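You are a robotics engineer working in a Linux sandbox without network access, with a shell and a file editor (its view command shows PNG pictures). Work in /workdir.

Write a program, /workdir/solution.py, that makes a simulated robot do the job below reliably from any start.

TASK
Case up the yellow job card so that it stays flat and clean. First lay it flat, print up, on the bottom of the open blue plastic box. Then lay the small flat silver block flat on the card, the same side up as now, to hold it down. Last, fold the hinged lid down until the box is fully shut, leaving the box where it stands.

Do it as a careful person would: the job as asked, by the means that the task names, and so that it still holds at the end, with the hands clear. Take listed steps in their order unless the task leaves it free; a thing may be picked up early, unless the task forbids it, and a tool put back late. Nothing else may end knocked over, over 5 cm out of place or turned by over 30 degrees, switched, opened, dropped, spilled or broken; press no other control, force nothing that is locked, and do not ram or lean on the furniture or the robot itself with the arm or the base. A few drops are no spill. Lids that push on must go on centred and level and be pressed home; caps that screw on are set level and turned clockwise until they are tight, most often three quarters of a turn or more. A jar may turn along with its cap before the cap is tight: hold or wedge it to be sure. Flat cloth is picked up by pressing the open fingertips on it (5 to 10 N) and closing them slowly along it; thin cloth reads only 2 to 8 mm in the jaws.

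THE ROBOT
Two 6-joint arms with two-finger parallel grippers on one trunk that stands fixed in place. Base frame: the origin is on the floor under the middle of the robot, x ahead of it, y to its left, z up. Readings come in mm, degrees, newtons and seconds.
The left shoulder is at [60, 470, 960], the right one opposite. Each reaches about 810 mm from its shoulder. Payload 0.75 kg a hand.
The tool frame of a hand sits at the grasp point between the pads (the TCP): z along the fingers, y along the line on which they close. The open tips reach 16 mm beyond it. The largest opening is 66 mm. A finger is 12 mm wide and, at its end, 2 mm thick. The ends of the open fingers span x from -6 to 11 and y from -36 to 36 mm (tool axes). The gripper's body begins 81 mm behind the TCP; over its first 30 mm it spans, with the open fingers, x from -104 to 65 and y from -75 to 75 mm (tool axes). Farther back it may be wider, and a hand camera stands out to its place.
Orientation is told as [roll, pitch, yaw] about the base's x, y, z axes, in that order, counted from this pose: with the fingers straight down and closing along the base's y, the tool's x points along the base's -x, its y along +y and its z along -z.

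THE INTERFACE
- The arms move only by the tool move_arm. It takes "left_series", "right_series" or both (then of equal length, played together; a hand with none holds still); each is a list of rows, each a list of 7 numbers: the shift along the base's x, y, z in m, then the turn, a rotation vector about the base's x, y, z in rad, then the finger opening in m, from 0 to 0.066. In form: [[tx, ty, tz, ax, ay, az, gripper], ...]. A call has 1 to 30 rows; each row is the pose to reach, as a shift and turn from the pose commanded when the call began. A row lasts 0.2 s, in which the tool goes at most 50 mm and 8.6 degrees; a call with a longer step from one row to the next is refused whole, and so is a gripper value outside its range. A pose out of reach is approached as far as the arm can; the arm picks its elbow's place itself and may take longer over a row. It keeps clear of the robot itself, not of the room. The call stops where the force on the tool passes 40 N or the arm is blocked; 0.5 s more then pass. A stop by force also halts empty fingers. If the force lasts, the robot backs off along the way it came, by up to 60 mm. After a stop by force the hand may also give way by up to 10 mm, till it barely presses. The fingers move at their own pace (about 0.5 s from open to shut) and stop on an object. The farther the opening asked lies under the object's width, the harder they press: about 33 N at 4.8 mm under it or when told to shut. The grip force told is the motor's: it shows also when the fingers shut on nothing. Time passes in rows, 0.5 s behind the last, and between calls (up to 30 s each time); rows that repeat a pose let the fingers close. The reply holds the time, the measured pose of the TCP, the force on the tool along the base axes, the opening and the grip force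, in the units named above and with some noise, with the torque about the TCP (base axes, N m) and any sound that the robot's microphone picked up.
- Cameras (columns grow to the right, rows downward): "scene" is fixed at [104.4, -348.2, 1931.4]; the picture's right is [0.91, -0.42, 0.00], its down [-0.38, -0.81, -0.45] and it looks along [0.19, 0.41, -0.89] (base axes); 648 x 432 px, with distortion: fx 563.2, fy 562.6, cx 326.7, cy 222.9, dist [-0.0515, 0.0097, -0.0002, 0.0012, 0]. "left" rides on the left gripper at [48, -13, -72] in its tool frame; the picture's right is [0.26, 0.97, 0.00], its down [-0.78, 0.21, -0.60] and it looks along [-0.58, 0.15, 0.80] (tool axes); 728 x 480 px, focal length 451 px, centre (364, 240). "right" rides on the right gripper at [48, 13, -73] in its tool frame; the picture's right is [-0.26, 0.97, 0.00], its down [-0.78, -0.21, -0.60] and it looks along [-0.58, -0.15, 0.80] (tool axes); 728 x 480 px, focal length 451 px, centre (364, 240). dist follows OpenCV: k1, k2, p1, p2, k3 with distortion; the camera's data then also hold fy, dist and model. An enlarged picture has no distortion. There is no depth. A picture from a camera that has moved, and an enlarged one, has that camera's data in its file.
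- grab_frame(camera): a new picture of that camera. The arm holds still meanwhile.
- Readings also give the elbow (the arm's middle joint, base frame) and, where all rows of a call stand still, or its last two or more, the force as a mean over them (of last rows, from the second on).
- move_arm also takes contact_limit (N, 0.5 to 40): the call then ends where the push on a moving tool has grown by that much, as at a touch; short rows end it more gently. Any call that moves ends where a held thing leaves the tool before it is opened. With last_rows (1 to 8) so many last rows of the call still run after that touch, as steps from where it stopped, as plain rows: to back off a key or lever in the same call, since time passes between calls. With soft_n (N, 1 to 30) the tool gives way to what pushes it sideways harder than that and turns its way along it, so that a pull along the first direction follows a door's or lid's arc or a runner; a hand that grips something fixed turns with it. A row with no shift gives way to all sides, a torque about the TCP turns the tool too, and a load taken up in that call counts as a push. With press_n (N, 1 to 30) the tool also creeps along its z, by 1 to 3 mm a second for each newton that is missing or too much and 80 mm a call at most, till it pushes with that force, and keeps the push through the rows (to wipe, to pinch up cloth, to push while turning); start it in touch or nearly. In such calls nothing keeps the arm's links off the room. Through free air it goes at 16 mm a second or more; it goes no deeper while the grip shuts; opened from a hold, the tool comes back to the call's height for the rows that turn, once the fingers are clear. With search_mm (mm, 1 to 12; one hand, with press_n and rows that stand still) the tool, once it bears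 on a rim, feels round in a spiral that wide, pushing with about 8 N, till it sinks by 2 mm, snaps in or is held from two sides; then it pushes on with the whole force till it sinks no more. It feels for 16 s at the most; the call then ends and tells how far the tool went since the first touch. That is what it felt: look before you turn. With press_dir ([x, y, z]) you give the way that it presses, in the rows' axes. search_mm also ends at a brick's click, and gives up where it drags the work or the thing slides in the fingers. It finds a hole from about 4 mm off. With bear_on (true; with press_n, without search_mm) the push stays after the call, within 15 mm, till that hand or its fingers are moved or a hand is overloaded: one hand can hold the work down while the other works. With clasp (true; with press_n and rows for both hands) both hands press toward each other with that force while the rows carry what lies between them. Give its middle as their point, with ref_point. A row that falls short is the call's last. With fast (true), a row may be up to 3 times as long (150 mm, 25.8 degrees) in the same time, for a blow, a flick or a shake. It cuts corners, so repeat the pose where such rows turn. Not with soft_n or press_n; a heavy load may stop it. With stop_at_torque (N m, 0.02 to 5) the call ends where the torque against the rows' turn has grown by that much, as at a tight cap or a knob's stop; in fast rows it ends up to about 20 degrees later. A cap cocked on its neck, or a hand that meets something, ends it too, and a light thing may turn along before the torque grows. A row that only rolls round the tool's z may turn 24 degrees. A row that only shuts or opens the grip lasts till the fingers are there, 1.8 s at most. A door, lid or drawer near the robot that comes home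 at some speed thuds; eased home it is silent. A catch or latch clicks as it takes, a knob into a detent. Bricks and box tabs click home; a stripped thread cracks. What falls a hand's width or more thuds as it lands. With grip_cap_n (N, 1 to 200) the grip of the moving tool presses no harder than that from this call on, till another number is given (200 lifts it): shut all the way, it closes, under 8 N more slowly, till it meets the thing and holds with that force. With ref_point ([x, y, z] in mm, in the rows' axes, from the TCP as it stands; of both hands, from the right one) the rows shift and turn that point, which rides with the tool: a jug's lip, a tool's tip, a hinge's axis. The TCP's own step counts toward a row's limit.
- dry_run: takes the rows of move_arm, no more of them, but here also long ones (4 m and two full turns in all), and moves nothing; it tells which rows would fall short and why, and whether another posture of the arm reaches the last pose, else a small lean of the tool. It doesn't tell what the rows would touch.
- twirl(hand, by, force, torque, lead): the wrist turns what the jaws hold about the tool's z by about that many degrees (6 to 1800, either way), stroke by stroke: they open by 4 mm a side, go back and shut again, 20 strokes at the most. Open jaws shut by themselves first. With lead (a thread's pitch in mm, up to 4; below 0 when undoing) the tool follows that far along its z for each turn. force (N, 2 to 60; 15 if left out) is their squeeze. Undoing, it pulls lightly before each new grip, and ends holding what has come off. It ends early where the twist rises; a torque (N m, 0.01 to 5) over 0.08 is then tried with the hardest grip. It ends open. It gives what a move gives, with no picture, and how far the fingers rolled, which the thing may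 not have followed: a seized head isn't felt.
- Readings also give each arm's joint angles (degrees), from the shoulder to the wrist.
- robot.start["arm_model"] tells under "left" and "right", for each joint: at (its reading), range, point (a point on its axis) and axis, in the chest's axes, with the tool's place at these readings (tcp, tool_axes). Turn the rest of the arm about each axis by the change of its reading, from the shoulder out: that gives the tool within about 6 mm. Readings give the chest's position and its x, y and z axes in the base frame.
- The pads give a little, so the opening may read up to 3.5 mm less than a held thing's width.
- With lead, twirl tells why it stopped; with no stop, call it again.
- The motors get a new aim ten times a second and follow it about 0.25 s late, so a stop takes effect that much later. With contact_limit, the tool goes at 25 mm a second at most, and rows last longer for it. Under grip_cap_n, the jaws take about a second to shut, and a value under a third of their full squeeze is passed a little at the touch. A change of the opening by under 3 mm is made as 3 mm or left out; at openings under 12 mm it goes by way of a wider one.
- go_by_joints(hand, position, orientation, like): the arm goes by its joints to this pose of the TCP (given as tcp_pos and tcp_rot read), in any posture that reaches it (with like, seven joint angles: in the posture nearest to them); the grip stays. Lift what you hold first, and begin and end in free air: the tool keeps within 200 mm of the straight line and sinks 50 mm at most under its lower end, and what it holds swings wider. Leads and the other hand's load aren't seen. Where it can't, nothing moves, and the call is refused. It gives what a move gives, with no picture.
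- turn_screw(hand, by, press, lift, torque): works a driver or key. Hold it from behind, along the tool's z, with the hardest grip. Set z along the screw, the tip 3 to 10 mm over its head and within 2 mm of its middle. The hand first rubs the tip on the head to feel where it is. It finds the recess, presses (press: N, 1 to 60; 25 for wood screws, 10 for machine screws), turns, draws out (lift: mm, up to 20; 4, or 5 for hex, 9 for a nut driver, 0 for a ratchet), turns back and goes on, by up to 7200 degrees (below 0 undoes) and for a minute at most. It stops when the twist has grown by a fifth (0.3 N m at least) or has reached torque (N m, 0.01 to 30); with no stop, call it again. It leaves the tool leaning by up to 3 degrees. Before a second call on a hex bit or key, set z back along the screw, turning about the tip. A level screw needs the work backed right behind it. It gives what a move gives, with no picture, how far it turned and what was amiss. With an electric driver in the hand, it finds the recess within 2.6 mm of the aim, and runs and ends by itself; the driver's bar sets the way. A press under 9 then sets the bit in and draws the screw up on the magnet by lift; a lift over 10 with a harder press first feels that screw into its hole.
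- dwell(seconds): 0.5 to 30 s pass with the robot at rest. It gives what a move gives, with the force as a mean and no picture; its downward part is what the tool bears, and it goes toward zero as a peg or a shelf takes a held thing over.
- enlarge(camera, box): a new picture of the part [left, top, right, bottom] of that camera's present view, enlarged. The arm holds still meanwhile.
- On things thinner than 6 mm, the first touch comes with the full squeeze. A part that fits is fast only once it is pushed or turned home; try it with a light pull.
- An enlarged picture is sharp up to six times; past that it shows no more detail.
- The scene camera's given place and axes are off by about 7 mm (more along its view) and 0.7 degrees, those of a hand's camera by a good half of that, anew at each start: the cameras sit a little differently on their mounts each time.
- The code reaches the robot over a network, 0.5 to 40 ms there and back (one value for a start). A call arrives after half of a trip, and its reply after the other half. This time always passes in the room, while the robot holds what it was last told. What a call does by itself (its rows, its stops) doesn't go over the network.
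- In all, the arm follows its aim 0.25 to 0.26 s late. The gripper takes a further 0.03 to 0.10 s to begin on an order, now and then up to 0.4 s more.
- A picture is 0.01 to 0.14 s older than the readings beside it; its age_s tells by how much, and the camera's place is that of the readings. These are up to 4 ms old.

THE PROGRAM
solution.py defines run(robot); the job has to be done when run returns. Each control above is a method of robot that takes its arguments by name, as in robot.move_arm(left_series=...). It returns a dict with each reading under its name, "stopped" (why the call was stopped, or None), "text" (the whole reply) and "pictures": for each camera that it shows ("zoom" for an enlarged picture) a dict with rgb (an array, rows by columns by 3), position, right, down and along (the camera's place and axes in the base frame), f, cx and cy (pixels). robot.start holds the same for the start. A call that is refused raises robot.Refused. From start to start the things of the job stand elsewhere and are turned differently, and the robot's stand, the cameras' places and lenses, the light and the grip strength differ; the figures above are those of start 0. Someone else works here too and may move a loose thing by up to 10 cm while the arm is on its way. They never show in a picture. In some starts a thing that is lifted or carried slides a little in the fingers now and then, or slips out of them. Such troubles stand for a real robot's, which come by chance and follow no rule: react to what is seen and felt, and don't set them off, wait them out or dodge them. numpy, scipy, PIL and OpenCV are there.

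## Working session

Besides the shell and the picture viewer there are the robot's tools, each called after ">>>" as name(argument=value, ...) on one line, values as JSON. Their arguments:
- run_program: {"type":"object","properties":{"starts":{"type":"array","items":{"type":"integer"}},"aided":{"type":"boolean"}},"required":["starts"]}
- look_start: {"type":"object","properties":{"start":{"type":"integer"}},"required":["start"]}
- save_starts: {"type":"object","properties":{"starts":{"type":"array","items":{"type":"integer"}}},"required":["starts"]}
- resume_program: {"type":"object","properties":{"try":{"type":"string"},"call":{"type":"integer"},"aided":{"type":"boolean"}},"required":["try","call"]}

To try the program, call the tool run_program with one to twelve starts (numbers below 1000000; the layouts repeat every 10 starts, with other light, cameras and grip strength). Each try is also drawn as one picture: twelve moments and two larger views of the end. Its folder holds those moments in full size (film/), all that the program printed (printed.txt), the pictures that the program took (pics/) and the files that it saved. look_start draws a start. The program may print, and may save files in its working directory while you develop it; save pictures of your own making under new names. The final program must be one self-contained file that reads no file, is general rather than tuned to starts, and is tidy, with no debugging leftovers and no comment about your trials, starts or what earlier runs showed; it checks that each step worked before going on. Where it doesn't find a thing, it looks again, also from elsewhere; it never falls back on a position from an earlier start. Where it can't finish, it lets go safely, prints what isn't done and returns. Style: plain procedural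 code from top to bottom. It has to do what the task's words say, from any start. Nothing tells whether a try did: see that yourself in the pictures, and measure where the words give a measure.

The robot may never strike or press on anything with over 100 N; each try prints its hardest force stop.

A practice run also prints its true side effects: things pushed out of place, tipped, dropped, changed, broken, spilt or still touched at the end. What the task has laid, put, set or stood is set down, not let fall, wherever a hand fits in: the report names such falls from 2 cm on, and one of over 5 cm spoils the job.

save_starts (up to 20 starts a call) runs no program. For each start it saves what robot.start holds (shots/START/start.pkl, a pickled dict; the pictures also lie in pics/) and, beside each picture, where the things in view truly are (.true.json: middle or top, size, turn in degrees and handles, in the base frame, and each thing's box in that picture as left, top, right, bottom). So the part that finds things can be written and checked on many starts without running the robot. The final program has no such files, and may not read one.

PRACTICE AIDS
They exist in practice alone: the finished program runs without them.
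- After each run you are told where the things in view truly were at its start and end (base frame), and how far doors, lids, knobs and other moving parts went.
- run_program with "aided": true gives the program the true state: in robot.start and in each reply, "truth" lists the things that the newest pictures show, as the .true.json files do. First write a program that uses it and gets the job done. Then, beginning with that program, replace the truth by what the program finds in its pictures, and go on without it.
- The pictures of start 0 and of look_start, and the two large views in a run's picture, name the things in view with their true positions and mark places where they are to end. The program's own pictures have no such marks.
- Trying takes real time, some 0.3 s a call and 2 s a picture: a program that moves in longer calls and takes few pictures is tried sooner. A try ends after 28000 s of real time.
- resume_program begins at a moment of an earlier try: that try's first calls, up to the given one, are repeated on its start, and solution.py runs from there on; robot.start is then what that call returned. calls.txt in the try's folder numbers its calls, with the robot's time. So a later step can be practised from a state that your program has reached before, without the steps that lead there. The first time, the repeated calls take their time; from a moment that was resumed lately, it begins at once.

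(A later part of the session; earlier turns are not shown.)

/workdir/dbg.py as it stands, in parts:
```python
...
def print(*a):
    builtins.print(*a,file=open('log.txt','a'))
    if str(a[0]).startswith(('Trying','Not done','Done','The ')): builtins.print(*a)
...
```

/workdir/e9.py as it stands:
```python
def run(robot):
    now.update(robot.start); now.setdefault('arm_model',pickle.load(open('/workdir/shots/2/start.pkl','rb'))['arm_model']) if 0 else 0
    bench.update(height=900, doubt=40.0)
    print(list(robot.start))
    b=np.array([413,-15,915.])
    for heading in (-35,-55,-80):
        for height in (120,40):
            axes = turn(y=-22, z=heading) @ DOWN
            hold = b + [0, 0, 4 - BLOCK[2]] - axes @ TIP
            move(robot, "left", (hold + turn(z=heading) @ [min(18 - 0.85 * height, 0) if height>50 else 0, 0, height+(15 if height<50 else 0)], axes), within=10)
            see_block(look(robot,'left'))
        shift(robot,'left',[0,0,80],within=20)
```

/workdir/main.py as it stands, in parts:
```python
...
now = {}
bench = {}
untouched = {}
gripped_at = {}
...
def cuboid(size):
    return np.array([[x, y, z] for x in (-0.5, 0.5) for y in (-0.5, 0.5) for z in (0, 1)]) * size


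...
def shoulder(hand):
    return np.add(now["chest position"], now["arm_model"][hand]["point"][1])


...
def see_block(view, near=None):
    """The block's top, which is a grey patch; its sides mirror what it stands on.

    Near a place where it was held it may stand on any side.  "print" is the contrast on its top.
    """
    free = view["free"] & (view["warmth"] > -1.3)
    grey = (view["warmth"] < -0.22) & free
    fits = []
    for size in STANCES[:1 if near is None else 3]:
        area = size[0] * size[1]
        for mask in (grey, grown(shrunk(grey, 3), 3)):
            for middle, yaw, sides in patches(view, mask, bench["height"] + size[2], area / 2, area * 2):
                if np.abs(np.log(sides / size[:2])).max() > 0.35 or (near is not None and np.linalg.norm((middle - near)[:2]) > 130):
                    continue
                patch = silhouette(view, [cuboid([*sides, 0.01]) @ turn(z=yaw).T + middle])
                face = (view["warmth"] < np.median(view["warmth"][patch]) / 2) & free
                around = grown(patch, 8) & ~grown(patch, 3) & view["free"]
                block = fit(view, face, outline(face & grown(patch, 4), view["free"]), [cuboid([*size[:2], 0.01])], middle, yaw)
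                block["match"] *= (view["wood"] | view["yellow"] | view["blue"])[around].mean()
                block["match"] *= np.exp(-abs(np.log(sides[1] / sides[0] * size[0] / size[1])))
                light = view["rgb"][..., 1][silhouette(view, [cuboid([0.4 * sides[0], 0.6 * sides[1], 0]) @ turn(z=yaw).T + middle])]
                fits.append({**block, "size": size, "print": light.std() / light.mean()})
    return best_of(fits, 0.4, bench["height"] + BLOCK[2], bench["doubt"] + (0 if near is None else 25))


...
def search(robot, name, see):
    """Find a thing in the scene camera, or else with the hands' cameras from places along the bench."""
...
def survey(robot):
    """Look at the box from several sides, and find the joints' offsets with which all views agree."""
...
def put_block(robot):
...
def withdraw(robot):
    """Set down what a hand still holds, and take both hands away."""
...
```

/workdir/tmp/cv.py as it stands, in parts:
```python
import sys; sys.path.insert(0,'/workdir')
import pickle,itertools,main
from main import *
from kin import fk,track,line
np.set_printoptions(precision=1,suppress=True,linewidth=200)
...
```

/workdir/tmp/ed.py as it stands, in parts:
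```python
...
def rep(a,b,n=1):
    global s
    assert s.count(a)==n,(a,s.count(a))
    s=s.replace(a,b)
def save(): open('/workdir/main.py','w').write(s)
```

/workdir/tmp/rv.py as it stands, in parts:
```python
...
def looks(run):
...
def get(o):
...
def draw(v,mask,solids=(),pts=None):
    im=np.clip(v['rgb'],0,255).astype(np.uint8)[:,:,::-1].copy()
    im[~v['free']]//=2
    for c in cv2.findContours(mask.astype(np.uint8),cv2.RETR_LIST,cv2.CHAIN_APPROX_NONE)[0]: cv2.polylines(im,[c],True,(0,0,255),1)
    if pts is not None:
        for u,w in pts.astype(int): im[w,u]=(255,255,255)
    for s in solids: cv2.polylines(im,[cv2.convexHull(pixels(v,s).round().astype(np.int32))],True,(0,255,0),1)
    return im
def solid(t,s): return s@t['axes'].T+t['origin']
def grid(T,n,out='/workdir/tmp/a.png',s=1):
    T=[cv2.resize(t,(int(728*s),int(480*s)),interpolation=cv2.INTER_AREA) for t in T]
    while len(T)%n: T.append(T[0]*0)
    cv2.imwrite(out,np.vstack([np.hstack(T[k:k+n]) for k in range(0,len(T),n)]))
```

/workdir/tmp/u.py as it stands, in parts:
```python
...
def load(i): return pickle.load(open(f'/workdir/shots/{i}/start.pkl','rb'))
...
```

```bash
cd /workdir && sed -n 660,1000p main.py; cat dbg.py; cat tmp/rv.py; cat tmp/t9.py
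```

```text
        ready = edge[2] < FLOOR + 24 and np.abs(edge[:2] - [-2, far]).max() < 5
        near = np.abs(edge[:2] - [-2, far]).max() < 15
        height = FLOOR + (3 if ready else 15 if near else RIM + 10)
        change = sloped @ axes.T
        pose = [-2, far, height] + change @ (true[0] - edge), change @ true[1]
        move(robot, "right", reading(*pose), within=2.5, step=10)
        if ready:
            break
    check(ready, "the card does not come into place over the box's floor")

    steep = turn(y=-18) @ turn(x=17) @ turn(z=-8) @ DOWN
    across = (pose[0] - 6 * pose[1][:, 2])[0]
    grip(robot, "right", 14)
    for share, slope, depth, width in ((0.4, 23, 20, 30), (0.7, 17, 18, 50), (1, 13, 12, OPEN), (1.1, 9, 2, OPEN)):
        axes = spin(between(pose[1], steep) * share) @ pose[1]
        rest = [across, far, FLOOR] + turn(x=-slope) @ [0, -CARD[1], 0]
        opening["right"] = width
        move(robot, "right", reading(rest - axes @ (TIP - [0, width / 2 + 0.08 * depth, depth]), axes), within=4, step=8)
    shift(robot, "right", [0, 0, 30], step=15, within=10)
    shift(robot, "right", -80 * tcp("right")[1][:, 2], within=20)


def card_in_box(view, box):
    """The card, in the box's frame, if it lies flat on the floor."""
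    card = see_card_in(view, box, FLOOR, 0)
    if card and tilt(card["axes"]) < 6 and card["origin"][2] < FLOOR + 9 and (np.abs(card["origin"][:2]) < [25, 38]).all():
        return card
    return None


def put_card(robot):
    view, box = oversee(robot, find_box(robot))
    if card_in_box(view, box):
        return
    park(robot, "left")
    card = slide_to_edge(robot, search(robot, "card", see_card))
    _, box = oversee(robot, box)
    lay_card(robot, box, take_card(robot, card))
    park(robot, "right")
    check(card_in_box(*observe(robot, box)), "the card does not lie flat on the box's floor")


# The block

def over_block(place, heading, height):
    """The left hand, pitched so that it can reach into the box, this high over its hold on a top at this place."""
    axes = turn(y=-22, z=heading) @ DOWN
    return place + turn(z=heading) @ [min(18 - 0.85 * height, 0), 0, height - 6] - axes @ TIP, axes


def see_dropped_block(robot):
    """Look for the block where it left the fingers."""
    spot = np.r_[gripped_at["left"][:2], bench["height"]]
    for heading in (-50, -90, -10):
        move(robot, "left", over_block(spot, heading, 165), within=15)
        block = see_block(look(robot, "left"), spot)
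        if block:
            return block
    return None


def reach_block(robot, box, block):
    """Bring the open fingers down astride the block, looking at it again on the way."""
    heights = [120, 40, 0]
    for _ in range(10):
        flat = block["size"] is BLOCK
        best = -60 if flat and np.linalg.norm(block["place"] - box["place"]) < 180 else -25
        heading = wrap(block["yaw"] - best, 90 if flat else 180) + best
        width = block["size"][int(abs(wrap(block["yaw"] - heading)) < 45)]
        height = heights.pop(0)
        opening["left"] = OPEN if height > 100 else width + 24
        move(robot, "left", over_block(block["place"], heading, height), within=1.8 + height / 15, step=12 + height / 5)
        expected, block = block["place"], see_block(look(robot, "left"), block["place"] if untouched else None)
        check(block, "the left camera lost sight of the block")
        if np.linalg.norm(block["place"] - expected) > 5 + height / 4:
            shift(robot, "left", [0, 0, max(0, 40 - height)], within=10)
            heights = [120, 40, 0] if height > 100 else [40, 0]
        if not heights:
            return {**block, "heading": heading, "width": width}
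    check(False, "the block does not lie still")


def take_block(robot, block):
    """Grip and lift the block; gives the middle of its underside in tool axes, and the tool's axes at heading 0."""
    if abs(grip(robot, "left", 0) - block["width"] + 1) > 3:
        grip(robot, "left", OPEN)
        check(False, "the fingers missed the block")
    p, r = tcp("left")
    shift(robot, "left", [0, 0, 25], step=15, within=10)
    return (block["place"] - [0, 0, block["size"][2]] - p) @ r, turn(z=-block["heading"]) @ r


def let_go(robot):
    """Set the held block down, and draw the hand back along its fingers."""
    touch_down(robot, "left", 3)
    grip(robot, "left", now["left_grip_width"] + 16)
    shift(robot, "left", [0, 0, 30], step=15, within=10)
    shift(robot, "left", -90 * tcp("left")[1][:, 2], within=20)
    opening["left"] = OPEN


def roll_block(robot, box, block):
    """Roll the block onto its next side, where it first lay; the hand leans over the box's tray for it."""
    p, r = tcp("left")
    if block["size"] is BLOCK and np.linalg.norm(block["place"] - box["place"]) > 180:
        leaning = spin(r[:, 1] * np.radians(-20)) @ r
        move(robot, "left", (p + (r - leaning) @ TIP + [0, 0, 2], leaning), within=2.5)
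    take_block(robot, block)
    p, r = tcp("left")
    spot = np.r_[untouched["place"][:2], bench["height"]]
    tray = box["place"] + turn(z=box["yaw"]) @ [-50, 0, 0] - spot
    heading = np.degrees(np.arctan2(tray[1], tray[0]))
    high = spot[2] + RIM + 60
    upright, rolled = (turn(y=pitch, z=heading) @ DOWN for pitch in (0, 42))
    move(robot, "left", (np.r_[p[:2], high], r), (np.r_[spot[:2], high], upright), within=10)
    move(robot, "left", (spot + [0, 0, 32] - rolled @ TIP, rolled), within=4, step=15)
    let_go(robot)


def lay_block(robot, box, card, base, axes):
    """Set the block on the card's middle; base is the middle of its underside in tool axes."""
    reach = box["place"] - shoulder("left")
    axes = turn(z=np.clip(np.degrees(np.arctan2(reach[1], reach[0])), -55, -35) + box["yaw"]) @ axes
    back = -axes[:, 2] * [1, 1, 0] / np.linalg.norm(axes[:2, 2])
    frame = turn(z=box["yaw"])
    card = {"place": box["place"] + frame @ card["origin"], "yaw": box["yaw"] + card["yaw"]}
    high = box["place"][2] + RIM + 22
    p, r = tcp("left")
    move(robot, "left", (np.r_[p[:2], high + 15], r), within=10)
    for _ in range(3):
        expected = card["place"]
        move(robot, "left", (np.r_[(expected + 45 * back)[:2], high] - axes @ base, axes), step=25)
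        card = see_card(look(robot, "left"), card)
        check(card and holding("left"), "the card is not seen under the held block")
        if np.linalg.norm((card["place"] - expected)[:2]) < 20:
            break
    spot = card["place"] - axes @ base
    move(robot, "left", (np.r_[spot[:2], tcp("left")[0][2]], axes), (spot + [0, 0, 14], axes), within=3, step=15)
    let_go(robot)


def block_on_card(view, box):
    """Whether something of the block's size lies wholly on the card."""
    card = card_in_box(view, box)
    check(card, "the card does not lie flat on the box's floor")
    on_card = seen_from(seen_from(view, box), card)
    cover = silhouette(on_card, [cuboid(CARD - [3, 3, 0])]) & ~view["yellow"] & view["free"]
    cover = grown(shrunk(cover, 6), 6)
    return bool(patches(on_card, cover, BLOCK[2], 650, 1800))


def put_block(robot):
    view, box = oversee(robot, find_box(robot))
    card, covered = card_in_box(view, box), block_on_card(view, box)
    block = see_dropped_block(robot) if "left" in gripped_at else None
    if covered and not (block and (np.abs((block["place"] - box["place"]) @ turn(z=box["yaw"]))[:2] < [28, 60]).all()):
        return
    if not block:
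        park(robot, "left")
        block = search(robot, "block", see_block)
    block = reach_block(robot, box, block)
    if not untouched:
        untouched.update(block)
    if block["size"] is not BLOCK or block["print"] < 0.35 * untouched["print"]:
        roll_block(robot, box, block)
        check(False, "it had to be rolled toward its first side")
    lay_block(robot, box, card, *take_block(robot, block))
    check(block_on_card(*oversee(robot, box)), "the block does not lie on the card")


# The lid

def astride(box, angle, depth):
    """The open right hand astride the lid's right side, the lower finger this deep under its wall."""
    pitch, play = np.interp(angle, [LAST_ANGLE, WIDE_OPEN], [40, -15]), np.interp(angle, [55, WIDE_OPEN], [0, 15])
    frame = turn(z=box["yaw"])
    axes = frame @ turn(y=angle) @ turn(x=90 - pitch, z=-20) @ DOWN
    wall = swung(HINGE + [-100, -LID_RINGS[0][1], -play], angle)
    return box["place"] + frame @ wall - axes @ (TIP - [0, OPEN / 2, depth]), box["level"] @ axes


def sight_box(robot, box, angle):
    """The box as the right hand finds it in its posture for this angle of the lid."""
    for _ in range(3):
        expected = box["place"]
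        target = expected + turn(z=box["yaw"]) @ [10 + angle / 3, 0, 35 + angle / 4]
        move(robot, "right", facing("right", target, astride(box, angle, 0)[1], 290 + angle / 3), within=10)
        box = see_box(look(robot, "right"), box, LID_ANGLES)
        check(box, "the right camera lost sight of the box")
        if np.linalg.norm(box["place"] - expected) < 35:
            break
    return box


def lower_lid(robot, low):
    """Tip the lid over with one finger, ease it down on the other and draw that out.

    The readings are off by other amounts in each posture, so the way leads from the box as seen
    in the first posture (high) to the box as seen in the last (low).
    """
    def pose(angle):
        share = (high["angle"] - angle) / (high["angle"] - LAST_ANGLE)
        box = {key: high[key] + share * (low[key] - high[key]) for key in ("place", "yaw")}
        box["level"] = spin(share * between(high["level"], low["level"])) @ high["level"]
        return astride(box, angle, np.interp(angle, [55, WIDE_OPEN], [16, 42]))

    high = sight_box(robot, low, low["angle"])
    move(robot, "right", astride(high, high["angle"], -40), within=4)
    high = see_box(look(robot, "right"), high, [high["angle"]]) or high
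    move(robot, "right", astride(high, high["angle"], -15), within=3)
    move(robot, "right", pose(high["angle"]), within=3, step=15)
    for angles in np.array_split(np.linspace(high["angle"], LAST_ANGLE, 19)[1:], 5):
        move(robot, "right", *map(pose, angles), within=3)
    p, r = tcp("right")
    follow(robot, "right", [(p + turn(z=low["yaw"]) @ [0, -43, 4], r)], 48)
    shift(robot, "right", [0, -20, 70], within=15)


def press_lid(robot, box):
    """Press over the catch, harder and harder, until it clicks."""
    axes = box["level"] @ turn(y=-33, z=box["yaw"] + 65) @ DOWN
    spot = box["place"] + turn(z=box["yaw"]) @ [-42, 0, LID_TOP + 6] - axes @ TIP
    move(robot, "right", (spot + [0, 0, 50], axes))
    grip(robot, "right", 0)
    move(robot, "right", (spot + [0, 0, 10], axes), within=3, step=15)
    touch_down(robot, "right", 4)
    for force in (8, 12, 16, 20, 25, 30):
        last = clicked()
        press(robot, "right", force)
        if last:
            break
    shift(robot, "right", [0, 0, 70], within=20)
    opening["right"] = OPEN


def clicked():
    return any("click" in sound for sound in sounds)


def shut_lid(robot):
    park(robot, "left")
    box = sight_box(robot, find_box(robot), LAST_ANGLE)
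    if box["angle"] > AJAR:
        sounds.clear()
        lower_lid(robot, box)
        box = sight_box(robot, box, LAST_ANGLE)
        check(box["angle"] == AJAR, "the lid did not come down")
    press_lid(robot, box)
    check(clicked(), "the catch did not click")
    check(sight_box(robot, box, LAST_ANGLE)["angle"] == AJAR, "the lid stands open")
    park(robot, "right")


def withdraw(robot):
    """Set down what a hand still holds, and take both hands away."""
    for hand in SIDE:
        try:
            if holding(hand):
                touch_down(robot, hand, 5)
                grip(robot, hand, now[hand + "_grip_width"] + 20)
                shift(robot, hand, -40 * tcp(hand)[1][:, 2], within=15)
            park(robot, hand)
        except (RuntimeError, robot.Refused) as trouble:
            print(f"The {hand} hand could not withdraw: {trouble}")


def run(robot):
    now.update(robot.start)
    bench.update(height=shoulder("left")[2] - 50, doubt=200.0)
    steps = [("find the box", survey), ("lay the card in the box", put_card),
             ("lay the block on the card", put_block), ("shut the lid", shut_lid)]
    withdraw(robot)
    for done, (name, step) in enumerate(steps):
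        for _ in range(9):
            try:
                step(robot)
                break
            except (RuntimeError, robot.Refused) as trouble:
                print(f"Trying to {name}: {trouble}")
                withdraw(robot)
        else:
            print("Not done:", "; ".join(name for name, _ in steps[done:]))
            return
    print("Done: the card lies under the block in the shut box.")


# ---- debug wrapper
np.set_printoptions(precision=1,suppress=True,linewidth=250)
import inspect,builtins
def print(*a):
    builtins.print(*a,file=open('log.txt','a'))
    if str(a[0]).startswith(('Trying','Not done','Done','The ')): builtins.print(*a)
def _who(): return '>'.join(f.function for f in inspect.stack()[2:7][::-1] if f.function not in('run','move','shift','<module>','_w','_f','<lambda>') and 'solution' in f.filename)
def _wrap(name):
    g=globals()[name]
    def _w(*a,**k):
        t=g(*a,**k)
        if isinstance(t,dict):
            if name=='see_card_in': print(f"   {name} origin {t['origin']} rpy {Rotation.from_matrix(t['axes']).as_euler('xyz',degrees=True)} m {t['match']:.2f}")
            else: print(f"   {name} {t['place']} yaw {t['yaw']:.1f} lean {np.degrees(Rotation.from_matrix(t['level']).as_rotvec())[:2]} m {t['match']:.2f} {t.get('angle','')}"+(f" h{t['size'][2]:.0f} print {t['print']:.2f}" if 'size' in t else ''))
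        elif name=='see_held_card': print('   tool in box',t[2][0],'tip on card',(t[2][0]+t[2][1]@TIP-t[1]['origin'])@t[1]['axes'],'tool yaw on card %.1f'%np.degrees(np.arctan2(*(t[1]['axes'].T@t[2][1][:,2])[:2])))
        else: print('  ',name,t)
        return t
    globals()[name]=_w
for _n in ('see_box','see_card','see_card_in','see_block','see_edge','see_held_card','block_on_card'): _wrap(_n)
_look=look
def look(robot,camera):
    print(f"LOOK {camera} t={now['time']} [{_who()}]")
    m=mount.get(camera); v=_look(robot,camera)
    if m is not mount.get(camera): print('   calibrate',(mount[camera][0],np.float32(mount[camera][1])))
    T=[f"{x['name'][-5:]} {x['centre']} {x.get('yaw',x.get('now'))} t{x.get('tilt','')}" for x in now.get('truth',[]) if x['name'] in('lunch box lid','lunch box','gauge block','job card') and 'centre' in x]
    if T: print('   TRUE',' | '.join(T))
    return v
_follow=follow
def follow(robot,hand,path,*a,**k):
    try:
        r=_follow(robot,hand,path,*a,**k); return r
    finally:
        p,R=tcp(hand)
        open('fr.txt','a').write(repr([hand,_who(),list(map(float,now[hand+'_joint angles'])),list(map(float,now[hand+'_wrist_force'])),list(map(float,now[hand+'_torque']))])+'\n')
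        ex=[l[:160] for l in now['text'].split('\n') if not l.startswith(('left_','right_','chest','time','stops so far','left joints','right joints'))]
        print(f" {hand[0]} t={now['time']} [{_who()}] {p} err {p-path[-1][0]} {np.degrees(np.linalg.norm(between(R,path[-1][1]))):.1f} F {np.linalg.norm(now[hand+'_wrist_force']):.0f} w {now[hand+'_grip_width']} {k.get('press_n','')}",*ex)
_survey=survey
def survey(robot):
    _survey(robot); print('offsets',{h:o[[0,1,3,4,5,6]] for h,o in offsets.items()},bench)
"""replay views of a run: views(run) -> list of (file, camera, header, truth line); get(file, mount)"""
import sys,glob,json,re; sys.path.insert(0,'/workdir')
import main
from main import *
np.set_printoptions(precision=1,suppress=True,linewidth=220)
def looks(run):
    L=open((glob.glob(f'/workdir/runs/{run}/log.txt')+[f'/workdir/runs/{run}/printed.txt'])[0]).read().split('\n'); out=[]; w={'l':65.9,'r':65.9}; mt={'left':(np.zeros(3),0),'right':(np.zeros(3),0)}
    F=[f for f in sorted(glob.glob(f'/workdir/runs/{run}/pics/*.png')) if not f.split('/')[-1].startswith('000')]
    n=sum(l.startswith('LOOK') for l in L); F=F[-n:] if len(F)>n else F
    for i,l in enumerate(L):
        m=re.match(r' ([lr]) t=.* w ([\d.]+)',l)
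        if m: w[m[1]]=float(m[2])
        if l.startswith('LOOK') and len(out)<len(F):
            cam=l.split()[1]; rest=[]
            for k in L[i+1:]:
                if not k.startswith('   '): break
                rest.append(k)
                m=re.match(r'   calibrate \(array\(\[(.*)\]\), np.float32\((.*)\)\)',k)
                if m and float(m[2])>mt[cam][1]: mt[cam]=(np.array([float(x) for x in m[1].split(',')]),float(m[2]))
            out.append(dict(file=F[len(out)],cam=cam,head=l,rest=rest,w=w.get(cam[0]),mount=mt.get(cam,(0,))[0]))
    return out
class Fake:
    def __init__(s,r): s.r=r
    def grab_frame(s,camera): return s.r
def get(o):
    j=json.load(open(o['file'][:-3]+'json')); cam=o['cam']
    rgb=cv2.imread(o['file'])[:,:,::-1].copy()
    if cam=='scene' or True:
        pass
    p=dict(rgb=rgb,position=j['position'],right=j['right'],down=j['down'],along=j['along'],f=j['f'],cx=j['cx'],cy=j['cy'])
    for k in('dist','fy'):
        if k in j: p[k]=j[k]
    r={'pictures':{cam:p}}
    if cam!='scene':
        s=SIDE[cam]; A=np.array([[.2588*s,.9659,0],[-.7763,.208*s,-.595],[-.5747,.154*s,.8037]])
        R=Rotation.from_matrix(np.array([p['right'],p['down'],p['along']]).T@A).as_matrix()
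        r[cam+'_tcp_pos']=np.array(p['position'])-R@[48,-13*s,-72.5]; r[cam+'_tcp_rot']=Rotation.from_matrix(R@DOWN).as_euler('xyz',degrees=True); r[cam+'_grip_width']=o['w']
        main.mount[cam]=(o['mount'],1.0)
    return look(Fake(r),cam)
def draw(v,mask,solids=(),pts=None):
    im=np.clip(v['rgb'],0,255).astype(np.uint8)[:,:,::-1].copy()
    im[~v['free']]//=2
    for c in cv2.findContours(mask.astype(np.uint8),cv2.RETR_LIST,cv2.CHAIN_APPROX_NONE)[0]: cv2.polylines(im,[c],True,(0,0,255),1)
    if pts is not None:
        for u,w in pts.astype(int): im[w,u]=(255,255,255)
    for s in solids: cv2.polylines(im,[cv2.convexHull(pixels(v,s).round().astype(np.int32))],True,(0,255,0),1)
    return im
def solid(t,s): return s@t['axes'].T+t['origin']
def grid(T,n,out='/workdir/tmp/a.png',s=1):
    T=[cv2.resize(t,(int(728*s),int(480*s)),interpolation=cv2.INTER_AREA) for t in T]
    while len(T)%n: T.append(T[0]*0)
    cv2.imwrite(out,np.vstack([np.hstack(T[k:k+n]) for k in range(0,len(T),n)]))
from rv import *
import main_v4, multiprocessing as mp, collections
def job(a):
    run,i,o=a
    bench.update(height=900,doubt=40); main_v4.bench.update(bench)
    v=get(o); b0=main_v4.see_block(v); b=see_block(v)
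    T=re.search(r'block (\[.*?\])',' '.join(o['rest'])); T=np.array(eval(T[1])) if T else None
    c=see_block(v,T) if T is not None and o['cam']=='left' else b
    m=lambda x:x['match'] if x else 0
    d=v['warmth'][silhouette(v,[solid(b0,cuboid([20,30,0]))])] if b0 else [0]
    return run,i,o['cam'],m(b0),m(b),m(c),c['size'][2] if c else 0,c['print'] if c else 0,np.percentile(d,2),np.linalg.norm(v['at']-c['place']) if c else 0, np.linalg.norm(c['place']-b0['place']) if c and b0 else 0
J=[]
for r in sorted(glob.glob('/workdir/runs/02[0-27]_*')+glob.glob('/workdir/runs/026_start65')):
    run=r.split('/')[-1]
    for i,o in enumerate(looks(run)[:50]):
        if any('see_block' in k for k in o['rest']): J.append((run,i,o))
R=mp.Pool(2).map(job,J)
for cam in('scene','left'):
    A=np.array([r[3:] for r in R if r[2]==cam and r[3]>0]); print(cam,len(A),'\n min',A.min(0).round(2).tolist(),'\n mean',A.mean(0).round(2).tolist(),'\n max',A.max(0).round(2).tolist())
for r in R:
    if r[3]==0 or r[4]<r[3]-.1 or r[6]!=9: print(r[:3],np.round(r[3:],2).tolist())
A=np.array([r[3:] for r in R if r[2]=='left' and r[3]>0]); print(np.sort(A[A[:,6]<125,4]).round(2).tolist())
```

```bash
cd /workdir && python3 - <<'E'
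s=open('tmp/rv.py').read()
if 'start.pkl' not in s:
    s=s.replace("np.set_printoptions","import pickle\nmain.now.update(pickle.load(open('/workdir/shots/0/start.pkl','rb')))\nnp.set_printoptions",1)
    open('tmp/rv.py','w').write(s)
E
cd tmp && time python3 t9.py 2>&1 | tail -50
```

```text
scene 27 
 min [0.54, 0.54, 0.54, 9.0, 0.03, -0.56, 971.49, 0.0] 
 mean [0.75, 0.75, 0.75, 9.0, 0.09, -0.51, 1157.06, 0.04] 
 max [0.86, 0.86, 0.86, 9.0, 0.17, -0.46, 1487.92, 0.72]
left 83 
 min [0.8, 0.82, 0.82, 9.0, 0.08, -0.59, 90.35, 0.0] 
 mean [0.9, 0.9, 0.9, 9.0, 0.14, -0.56, 159.33, 0.0] 
 max [0.94, 0.94, 0.94, 9.0, 0.27, -0.52, 264.65, 0.01]
('026_start65', 35, 'scene') [0.0, 0.0, 0.0, 0.0, 0.0, 0.0, 0.0, 0.0]
('026_start65', 36, 'left') [0.0, 0.0, 0.7, 35.0, 0.04, 0.0, 394.89, 0.0]
('026_start65', 37, 'right') [0.0, 0.45, 0.45, 9.0, 0.07, 0.0, 638.34, 0.0]
('026_start65', 38, 'left') [0.0, 0.0, 0.78, 35.0, 0.01, 0.0, 327.06, 0.0]
('026_start65', 39, 'right') [0.0, 0.0, 0.0, 0.0, 0.0, 0.0, 0.0, 0.0]
('026_start65', 40, 'left') [0.0, 0.0, 0.73, 35.0, 0.01, 0.0, 358.2, 0.0]
('026_start65', 41, 'right') [0.0, 0.0, 0.0, 0.0, 0.0, 0.0, 0.0, 0.0]
('026_start65', 42, 'left') [0.0, 0.0, 0.58, 35.0, 0.05, 0.0, 577.18, 0.0]
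('026_start65', 43, 'right') [0.0, 0.0, 0.0, 0.0, 0.0, 0.0, 0.0, 0.0]
('026_start65', 46, 'scene') [0.0, 0.0, 0.0, 0.0, 0.0, 0.0, 0.0, 0.0]
('026_start65', 47, 'left') [0.0, 0.0, 0.75, 35.0, 0.07, 0.0, 389.4, 0.0]
('026_start65', 48, 'right') [0.0, 0.47, 0.47, 9.0, 0.06, 0.0, 632.06, 0.0]
('026_start65', 49, 'left') [0.0, 0.0, 0.79, 35.0, 0.01, 0.0, 326.66, 0.0]
('027_start62', 0, 'left') [0.0, 0.83, 0.83, 9.0, 0.27, 0.0, 253.3, 0.0]
('027_start62', 1, 'left') [0.0, 0.72, 0.72, 9.0, 0.21, 0.0, 138.78, 0.0]
('027_start62', 2, 'left') [0.0, 0.9, 0.9, 9.0, 0.39, 0.0, 244.4, 0.0]
('027_start62', 3, 'left') [0.0, 0.7, 0.57, 9.0, 0.33, 0.0, 137.77, 0.0]
('027_start62', 4, 'left') [0.0, 0.88, 0.88, 9.0, 0.28, 0.0, 251.31, 0.0]
('027_start62', 5, 'left') [0.0, 0.69, 0.54, 9.0, 0.41, 0.0, 139.71, 0.0]
[0.16, 0.16, 0.18, 0.18, 0.18, 0.18, 0.18, 0.19, 0.19, 0.19, 0.19, 0.19, 0.2, 0.2, 0.21, 0.21, 0.21, 0.21, 0.22, 0.22, 0.23, 0.23, 0.23, 0.23, 0.24, 0.24, 0.27]
real	0m10.050s
user	0m18.553s
sys	0m0.535s
```

```bash
cd /workdir && cat e9.py; ls runs/027_start62 runs/027_start62/pics; cat runs/027_start62/log.txt | head -60; cat stress.py
```

```text
def run(robot):
    now.update(robot.start); now.setdefault('arm_model',pickle.load(open('/workdir/shots/2/start.pkl','rb'))['arm_model']) if 0 else 0
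    bench.update(height=900, doubt=40.0)
    print(list(robot.start))
    b=np.array([413,-15,915.])
    for heading in (-35,-55,-80):
        for height in (120,40):
            axes = turn(y=-22, z=heading) @ DOWN
            hold = b + [0, 0, 4 - BLOCK[2]] - axes @ TIP
            move(robot, "left", (hold + turn(z=heading) @ [min(18 - 0.85 * height, 0) if height>50 else 0, 0, height+(15 if height<50 else 0)], axes), within=10)
            see_block(look(robot,'left'))
        shift(robot,'left',[0,0,80],within=20)
runs/027_start62:
calls.txt
film
film.png
fr.txt
log.txt
pics
printed.txt
solution.py

runs/027_start62/pics:
150_left.json
150_left.png
153_left.json
153_left.png
156_left.json
156_left.png
159_left.json
159_left.png
164_left.json
164_left.png
167_left.json
167_left.png
['stopped', 'text', 'time', 'left_tcp_pos', 'left_tcp_rot', 'left_wrist_force', 'left_torque', 'left_grip_width', 'left_finger_force', 'left_joint angles', 'left_elbow', 'right_tcp_pos', 'right_tcp_rot', 'right_wrist_force', 'right_torque', 'right_grip_width', 'right_finger_force', 'right_joint angles', 'right_elbow', "left joints allow a turn about the tool's z of", 'chest position', 'chest axes', 'truth', 'pictures', 'arm_model']
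 l t=153.7 [] [ 337.6   37.8 1046.3] err [-4.2  2.9  0.2] 4.0 F 25 w 66.0 
LOOK left t=153.7 []
   calibrate (array([ 0.4, -3. ,  2.8]), np.float32(0.8944973))
   TRUE  card [409.0, -11.0, 905.0] -92.0 t0 | block [412.0, -16.0, 911.0] -56.0 t0 | x lid [522.0, -30.0, 1010.0] 105.0 t | h box [410.0, -30.0, 922.0] -90.0 t0
   see_block None
 l t=155.3 [] [404.   -8.8 995.5] err [-6.6  4.5 14.4] 1.5 F 23 w 66.0 
 l t=156.0 [] [411.7 -14.4 981.2] err [ 1.1 -1.1  0.1] 0.5 F 25 w 66.0 
LOOK left t=156.0 []
   TRUE  card [409.0, -11.0, 905.0] -92.0 t0 | block [412.0, -16.0, 911.0] -56.0 t0 | x lid [522.0, -30.0, 1010.0] 105.0 t | h box [410.0, -30.0, 922.0] -90.0 t0
   see_block None
 l t=157.1 [] [ 407.4   -6.2 1043.6] err [ -4.3   8.2 -17.6] 0.8 F 20 w 66.0 
 l t=158.5 [] [ 365.3   53.9 1042.1] err [ 2.2 -2.3 -4. ] 1.1 F 22 w 66.0 
LOOK left t=158.5 []
   TRUE  card [409.0, -11.0, 905.0] -92.0 t0 | block [412.0, -16.0, 911.0] -56.0 t0 | x lid [522.0, -30.0, 1010.0] 105.0 t | h box [410.0, -30.0, 922.0] -90.0 t0
   see_block None
 l t=159.7 [] [407.1  -5.1 995. ] err [-4.2  7.5 13.9] 1.0 F 23 w 66.0 
 l t=160.4 [] [412.9 -13.7 980.9] err [ 1.6 -1.1 -0.2] 0.6 F 26 w 66.0 
LOOK left t=160.4 []
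   TRUE  card [409.0, -11.0, 905.0] -92.0 t0 | block [412.0, -16.0, 911.0] -56.0 t0 | x lid [522.0, -30.0, 1010.0] 105.0 t | h box [410.0, -30.0, 922.0] -90.0 t0
   see_block None
 l t=161.5 [] [ 408.8   -9.  1056.2] err [-4.1  4.7 -4.7] 0.2 F 31 w 66.0 
 l t=162.9 [] [ 400.2   66.8 1031.4] err [  2.3  -3.8 -14.7] 1.8 F 24 w 66.0 
 l t=163.6 [] [ 397.6   70.6 1047.1] err [-0.3 -0.   1. ] 0.4 F 23 w 66.0 
LOOK left t=163.6 []
   TRUE  card [409.0, -11.0, 905.0] -92.0 t0 | block [412.0, -16.0, 911.0] -56.0 t0 | x lid [522.0, -30.0, 1010.0] 105.0 t | h box [410.0, -30.0, 922.0] -90.0 t0
   see_block None
 l t=165.0 [] [408.6  -4.3 994.9] err [-3.9  7.8 13.8] 1.2 F 24 w 66.0 
 l t=165.7 [] [413.5 -14.  981.4] err [ 1.  -1.9  0.3] 0.8 F 26 w 66.0 
LOOK left t=165.7 []
   TRUE  card [409.0, -11.0, 905.0] -92.0 t0 | block [412.0, -16.0, 911.0] -56.0 t0 | x lid [522.0, -30.0, 1010.0] 105.0 t | h box [410.0, -30.0, 922.0] -90.0 t0
   see_block None
 l t=166.9 [] [ 405.7   -5.8 1034. ] err [ -7.8   8.2 -27.4] 1.6 F 11 w 66.0 


# ---- emulate other joint offsets
_I=[0,1,3,4,5,6]
def _fk(m,q):
    R=np.eye(3);t=np.zeros(3);A=[];P=[]
    for i in _I:
        a=np.array(m['axis'][i]);a=a/np.linalg.norm(a);p=np.array(m['point'][i])
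        A.append(R@a);P.append(R@p+t)
        r=spin(a*np.radians(q[i]-m['at'][i])); t=t+R@(p-r@p);R=R@r
    e=R@np.array(m['tcp'])+t
    return e,R@np.array(m['tool_axes']).T,np.array([np.r_[np.cross(a,e-p),200*a] for a,p in zip(A,P)]).T
def _ik(m,q,p,R):
    q=q.copy()
    for _ in range(6):
        a,b,J=_fk(m,q); e=np.r_[p-a,200*between(b,R)]
        if np.abs(e).max()<0.02: break
        q[_I]+=np.degrees(np.linalg.solve(J.T@J+25*np.eye(6),J.T@e))
    return q
class Bent:
    def __init__(s,robot):
        s.r=robot; s.Refused=robot.Refused; s.m=robot.start['arm_model']; s.d={}; s.q={}; s.p={}
        rg=np.random.default_rng(int(robot.start['pictures']['scene']['rgb'].sum()))
        for h in SIDE:
            d=np.zeros(7); d[4]=rg.choice([-1,1],p=[.3,.7] if h=='right' else [.5,.5])*rg.uniform(4,7); d[5]=rg.normal()*2; d[6]=rg.normal()*2
            J=_fk(s.m[h],np.array([0,0,0,90,0,90,0.]))[2][:3]
            d[[0,1,3]]=-np.linalg.solve(J[:,:3],J[:,3:]@d[4:]); s.d[h]=d
            print('bent',h,-d[_I])
        s.start=s.fix(robot.start)
    def fix(s,r):
        r=dict(r); r['pictures']=dict(r.get('pictures') or {})
        for h in SIDE:
            q=np.array(r.get(h+'_joint angles',s.q.get(h)),float); s.q[h]=q; had=h+'_tcp_pos' in r
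            a,A,_=_fk(s.m[h],q); b,B,_=_fk(s.m[h],q+s.d[h]); D=B@A.T
            p=s.p[h]=np.array(r[h+'_tcp_pos'],float) if had else s.p[h]
            if had:
                r[h+'_tcp_pos']=p+b-a
                r[h+'_tcp_rot']=Rotation.from_matrix(D@turn(*r[h+'_tcp_rot'])).as_euler('xyz',degrees=True)
            r[h+'_joint angles']=q+s.d[h]
            if h in r['pictures']:
                c=dict(r['pictures'][h]); c['position']=p+b-a+D@(c['position']-p)
                for k in('right','down','along'): c[k]=D@c[k]
                r['pictures'][h]=c
        return r
    def grab_frame(s,**k): return s.fix(s.r.grab_frame(**k))
    def move_arm(s,**k):
        for h in SIDE:
            if h+'_series' in k:
                m,d=s.m[h],s.d[h]; q=s.q[h]+d; p,R,_=_fk(m,q); a,A,_=_fk(m,q-d); rows=[]
                for row in k[h+'_series']:
                    P,Q=p+1000*np.array(row[:3]),spin(row[3:6])@R
                    q=_ik(m,q,P,Q); c,C,_=_fk(m,q); b,B,_=_fk(m,q-d)
                    rows.append([*map(float,(b+P-c-a)/1000),*map(float,between(A,Q@C.T@B)),row[6]])
                k[h+'_series']=rows
        return s.fix(s.r.move_arm(**k))
_run=run
def run(robot): _run(Bent(robot))
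```

```bash
cd /workdir/tmp && cat > t10.py <<'E'
from rv import *
bench.update(height=900,doubt=40)
L=looks('026_start65'); T=[]
for i in (36,37,38,48):
    o=L[i]; v=get(o); tr=re.search(r'block (\[.*?\])',' '.join(o['rest'])); print(i,o['rest'][:1])
    b=see_block(v, np.array(eval(tr[1])) if o['cam']=='left' else None); print(b['place'],b['yaw'],b['size'],b['match'])
    T.append(draw(v,v['blue']&False,[solid(b,cuboid([*b['size'][:2],0.01]))]))
grid(T,2)
E
python3 t10.py; grep -n -B3 -A6 "left the\|slip\|held thing" ../runs/026_start65/log.txt | cut -c1-260 | head -40
```

```text
36 ['   TRUE  card [457.0, 37.0, 905.0] -92.0 t0 | block [397.0, 186.0, 917.0] 94.0 t90 | x lid [572.0, 20.0, 1010.0] 105.0 t']
[390.9 189.  937.9] -87.24621096464317 [ 9. 25. 35.] 0.6998773240838941
37 ['   TRUE  card [457.0, 37.0, 905.0] -92.0 t0 | block [397.0, 186.0, 917.0] 94.0 t90 | x lid [572.0, 20.0, 1010.0] 105.0 t']
[510.6  73.7 908.2] -6.10124550985796 [25. 35.  9.] 0.4544567371049584
38 ['   TRUE  card [457.0, 37.0, 905.0] -92.0 t0 | block [397.0, 186.0, 917.0] 94.0 t90 | x lid [572.0, 20.0, 1010.0] 105.0 t | h box [460.0, 20.0, 922.0] -90.0 t0']
[384.6 182.9 950.1] -87.02412567580389 [ 9. 25. 35.] 0.7823831089994498
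48 ['   TRUE  card [457.0, 37.0, 905.0] -92.0 t0 | block [397.0, 186.0, 917.0] 94.0 t90 | x lid [572.0, 20.0, 1010.0] 105.0 t']
[510.5  69.9 907.9] -3.824407868259959 [25. 35.  9.] 0.4699698451159475
196- l t=129.2 [put_block>take_block] [410.6 230.3 932.3] err [ -2.5   2.3 -19.1] 2.2 F 10 w 24.1 
197- l t=130.1 [put_block>take_block] [413.6 227.5 950.8] err [ 0.4 -0.5 -0.7] 0.6 F 10 w 24.1 
198- l t=131.1 [put_block>lay_block] [415.8 225.6 989.6] err [ 2.2 -1.9 -2.3] 0.1 F 9 w 24.1 
199: l t=133.0 [put_block>lay_block] [ 418.2  150.6 1008. ] err [-3.6 80.2 11.3] 24.1 F 7 w 0.0  stopped in row 5 (left hand): the held thing left the tool; the commanded pose is now the measured one
200:Trying to lay the block on the card: stopped in row 5 (left hand): the held thing left the tool; the commanded pose is now the measured one
201- l t=134.3 [withdraw>park] [ 420.1  148.4 1123.7] err [ 1.9 -2.2  3.5] 0.6 F 19 w 0.0 
202- l t=136.7 [withdraw>park] [ 304.6  409.3 1151. ] err [ 4.7 -0.7  0.8] 0.1 F 14 w 65.8 
203- r t=137.4 [withdraw>park] [ 298.3 -411.2 1175.2] err [0. 0. 0.] 0.0 F 8 w 66.1 
204- r t=138.2 [withdraw>park] [ 300.9 -410.9 1151.6] err [ 1.  -0.9  1.4] 0.2 F 12 w 66.1 
205-LOOK scene t=138.2 [put_block>find_box>search]
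206-   TRUE  card [457.0, 37.0, 905.0] -92.0 t0 | block [397.0, 186.0, 917.0] 94.0 t90 | x lid [572.0, 20.0, 1010.0] 105.0 t
```

View /workdir/tmp/a.png

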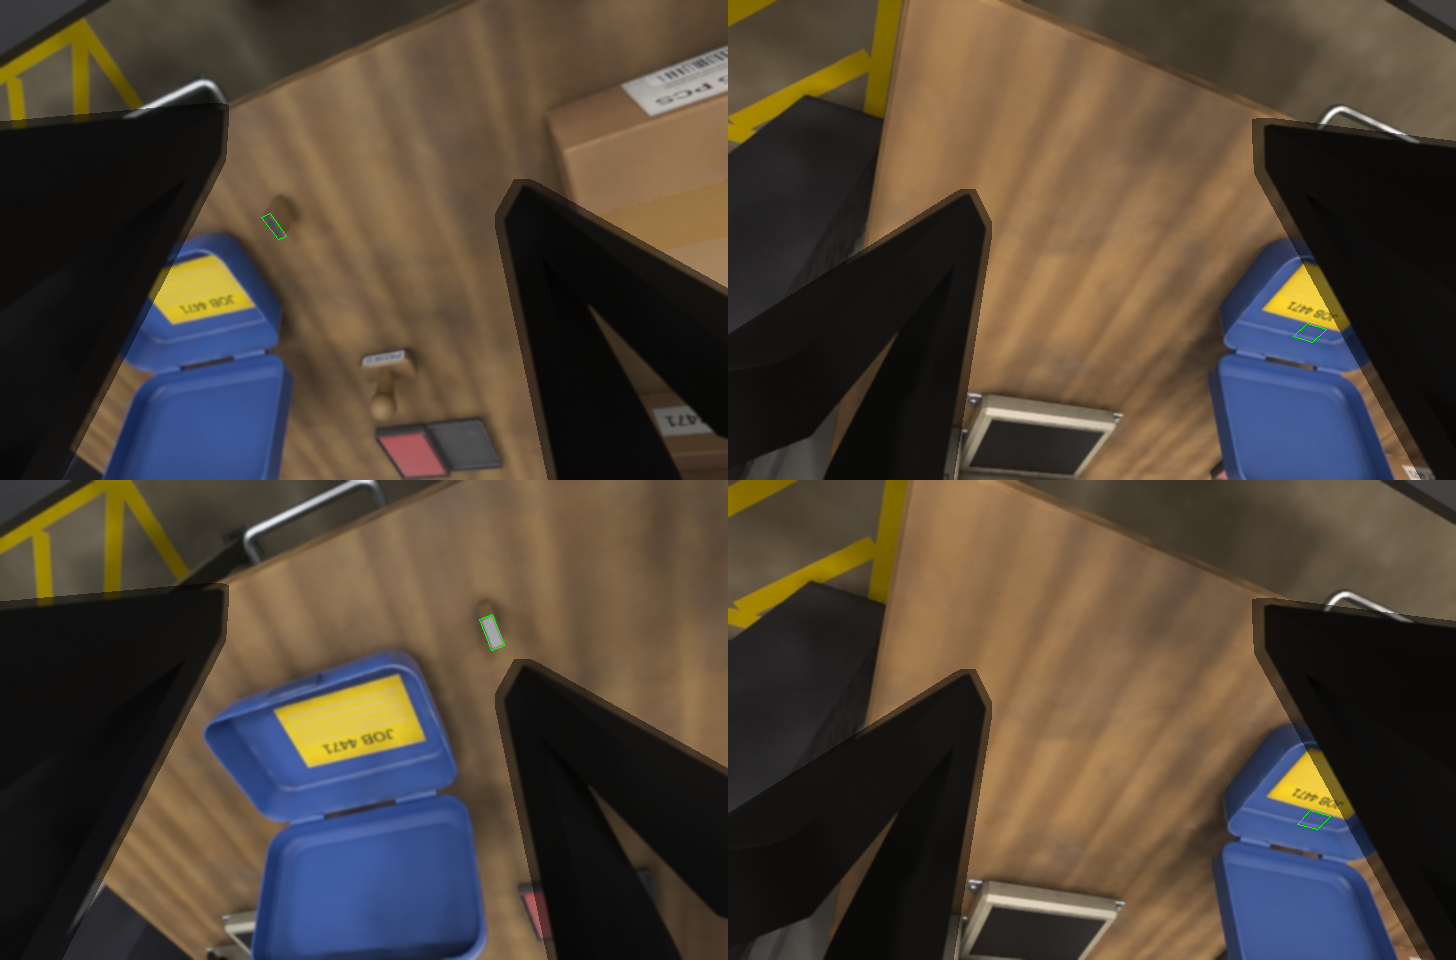

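```bash
cd /workdir && cat tmp/ed.py && python3 - <<'E'
exec(open('tmp/ed.py').read())
rep('''                face = (view["warmth"] < np.median(view["warmth"][patch]) / 2) & free
''','''                tone = np.median(view["warmth"][patch])
                if tone < -0.9:
                    continue
                face = (view["warmth"] < tone / 2) & free
''',1)
save()
E
cd tmp && python3 t9.py 2>&1 | tail -32 | cut -c1-150; cd ..; grep -n "t=133.0\|t=134.3\|133\.0\|134\.3\|138\.2" runs/026_start65/calls.txt | head
```

```text
s=open('/workdir/main.py').read()
def rep(a,b,n=1):
    global s
    assert s.count(a)==n,(a,s.count(a))
    s=s.replace(a,b)
def save(): open('/workdir/main.py','w').write(s)
scene 27 
 min [0.54, 0.54, 0.54, 9.0, 0.03, -0.56, 971.49, 0.0] 
 mean [0.75, 0.75, 0.75, 9.0, 0.09, -0.51, 1157.06, 0.04] 
 max [0.86, 0.86, 0.86, 9.0, 0.17, -0.46, 1487.92, 0.72]
left 83 
 min [0.8, 0.82, 0.82, 9.0, 0.08, -0.59, 90.35, 0.0] 
 mean [0.9, 0.9, 0.9, 9.0, 0.14, -0.56, 159.33, 0.0] 
 max [0.94, 0.94, 0.94, 9.0, 0.27, -0.52, 264.65, 0.01]
('026_start65', 35, 'scene') [0.0, 0.0, 0.0, 0.0, 0.0, 0.0, 0.0, 0.0]
('026_start65', 36, 'left') [0.0, 0.0, 0.7, 35.0, 0.04, 0.0, 394.89, 0.0]
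('026_start65', 37, 'right') [0.0, 0.0, 0.0, 0.0, 0.0, 0.0, 0.0, 0.0]
('026_start65', 38, 'left') [0.0, 0.0, 0.78, 35.0, 0.01, 0.0, 327.06, 0.0]
('026_start65', 39, 'right') [0.0, 0.0, 0.0, 0.0, 0.0, 0.0, 0.0, 0.0]
('026_start65', 40, 'left') [0.0, 0.0, 0.73, 35.0, 0.01, 0.0, 358.2, 0.0]
('026_start65', 41, 'right') [0.0, 0.0, 0.0, 0.0, 0.0, 0.0, 0.0, 0.0]
('026_start65', 42, 'left') [0.0, 0.0, 0.0, 0.0, 0.0, 0.0, 0.0, 0.0]
('026_start65', 43, 'right') [0.0, 0.0, 0.0, 0.0, 0.0, 0.0, 0.0, 0.0]
('026_start65', 46, 'scene') [0.0, 0.0, 0.0, 0.0, 0.0, 0.0, 0.0, 0.0]
('026_start65', 47, 'left') [0.0, 0.0, 0.75, 35.0, 0.07, 0.0, 389.4, 0.0]
('026_start65', 48, 'right') [0.0, 0.0, 0.0, 0.0, 0.0, 0.0, 0.0, 0.0]
('026_start65', 49, 'left') [0.0, 0.0, 0.79, 35.0, 0.01, 0.0, 326.66, 0.0]
('027_start62', 0, 'left') [0.0, 0.83, 0.83, 9.0, 0.27, 0.0, 253.3, 0.0]
('027_start62', 1, 'left') [0.0, 0.72, 0.72, 9.0, 0.21, 0.0, 138.78, 0.0]
('027_start62', 2, 'left') [0.0, 0.9, 0.9, 9.0, 0.39, 0.0, 244.4, 0.0]
('027_start62', 3, 'left') [0.0, 0.57, 0.57, 9.0, 0.33, 0.0, 137.77, 0.0]
('027_start62', 4, 'left') [0.0, 0.88, 0.88, 9.0, 0.28, 0.0, 251.31, 0.0]
('027_start62', 5, 'left') [0.0, 0.54, 0.54, 9.0, 0.41, 0.0, 139.71, 0.0]
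[0.16, 0.16, 0.18, 0.18, 0.18, 0.18, 0.18, 0.19, 0.19, 0.19, 0.19, 0.19, 0.2, 0.2, 0.21, 0.21, 0.21, 0.21, 0.22, 0.22, 0.23, 0.23, 0.23, 0.23, 0.24, 0
113:113 133.0 s move_arm
114:114 134.3 s move_arm
117:117 138.2 s move_arm
118:118 138.2 s grab_frame
```

```bash
cd /workdir && cat > e10.py <<'E'

_run0=run
def run(robot):
    untouched.update(place=np.array([420,230,909.]),print=0.2)
    gripped_at["left"]=np.array([418.,150,1008])
    now.update(robot.start)
    bench.update(height=shoulder("left")[2] - 50, doubt=200.0)
    withdraw(robot)
    g=gripped_at["left"]=np.array([418.,150,1008])
    survey(robot)
    for _ in range(7):
        try:
            put_block(robot); print("Done"); break
        except (RuntimeError, robot.Refused) as trouble:
            print(f"Trying to: {trouble}")
            withdraw(robot)
E
cat main.py dbg.py e10.py > solution.py
```

```text
(no output)
```

>>> resume_program(try="026_start65", call=117, aided=true)

```text
start 65: the program ran to its end; ended at 311 s after 136 calls; force stops 0; side effects: none; picture: runs/028_start65/film.png
truly, at the start (base frame, mm): job card middle [440.0, -220.0, 901.0], turned -90.0 degrees; lunch box top [460.0, 20.0, 904.0], turned -90.0 degrees; gauge block middle [420.0, 230.0, 904.0], turned 0.0 degrees; lunch box lid middle [572.0, 20.0, 1010.0], turned to 105.0 degrees (shut 0.0, open 105.0); lunch box middle [460.0, 20.0, 921.0], turned -90.0 degrees
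truly, at the end (base frame, mm): job card middle [457.0, 36.0, 905.0], turned -92.0 degrees; lunch box top [460.0, 20.0, 904.0], turned -90.0 degrees; gauge block middle [457.0, 33.0, 911.0], turned -48.0 degrees; lunch box lid middle [572.0, 20.0, 1010.0], turned to 105.0 degrees (shut 0.0, open 105.0); lunch box middle [460.0, 20.0, 922.0], turned -90.0 degrees; rubber stamp middle [620.0, 200.0, 939.0], turned -90.0 degrees; stamps drawer middle [496.0, 50.0, 764.0], slid to 0.0 (shut 0.0, open 368.0); ink pad middle [800.0, 200.0, 908.0], turned 0.0 degrees
truly, parts that move: lunch box lid turns from 0 (shut) to 105 (open) degrees: 105 at the start, 105 to 105 on the way, 105 at the end; stamps drawer slides from 0 (shut) to 368 (open) mm: 0 at the start, 0 to 0 on the way, 0 at the end; job clock mode dial turns from 0 (shut) to 70 (open) degrees: -0 at the start, -0 to -0 on the way, -0 at the end
Trying to: it had to be rolled toward its first side
Trying to: stopped in row 4 (left hand): the held thing left the tool; the commanded pose is now the measured one
Trying to: it had to be rolled toward its first side
Done
```

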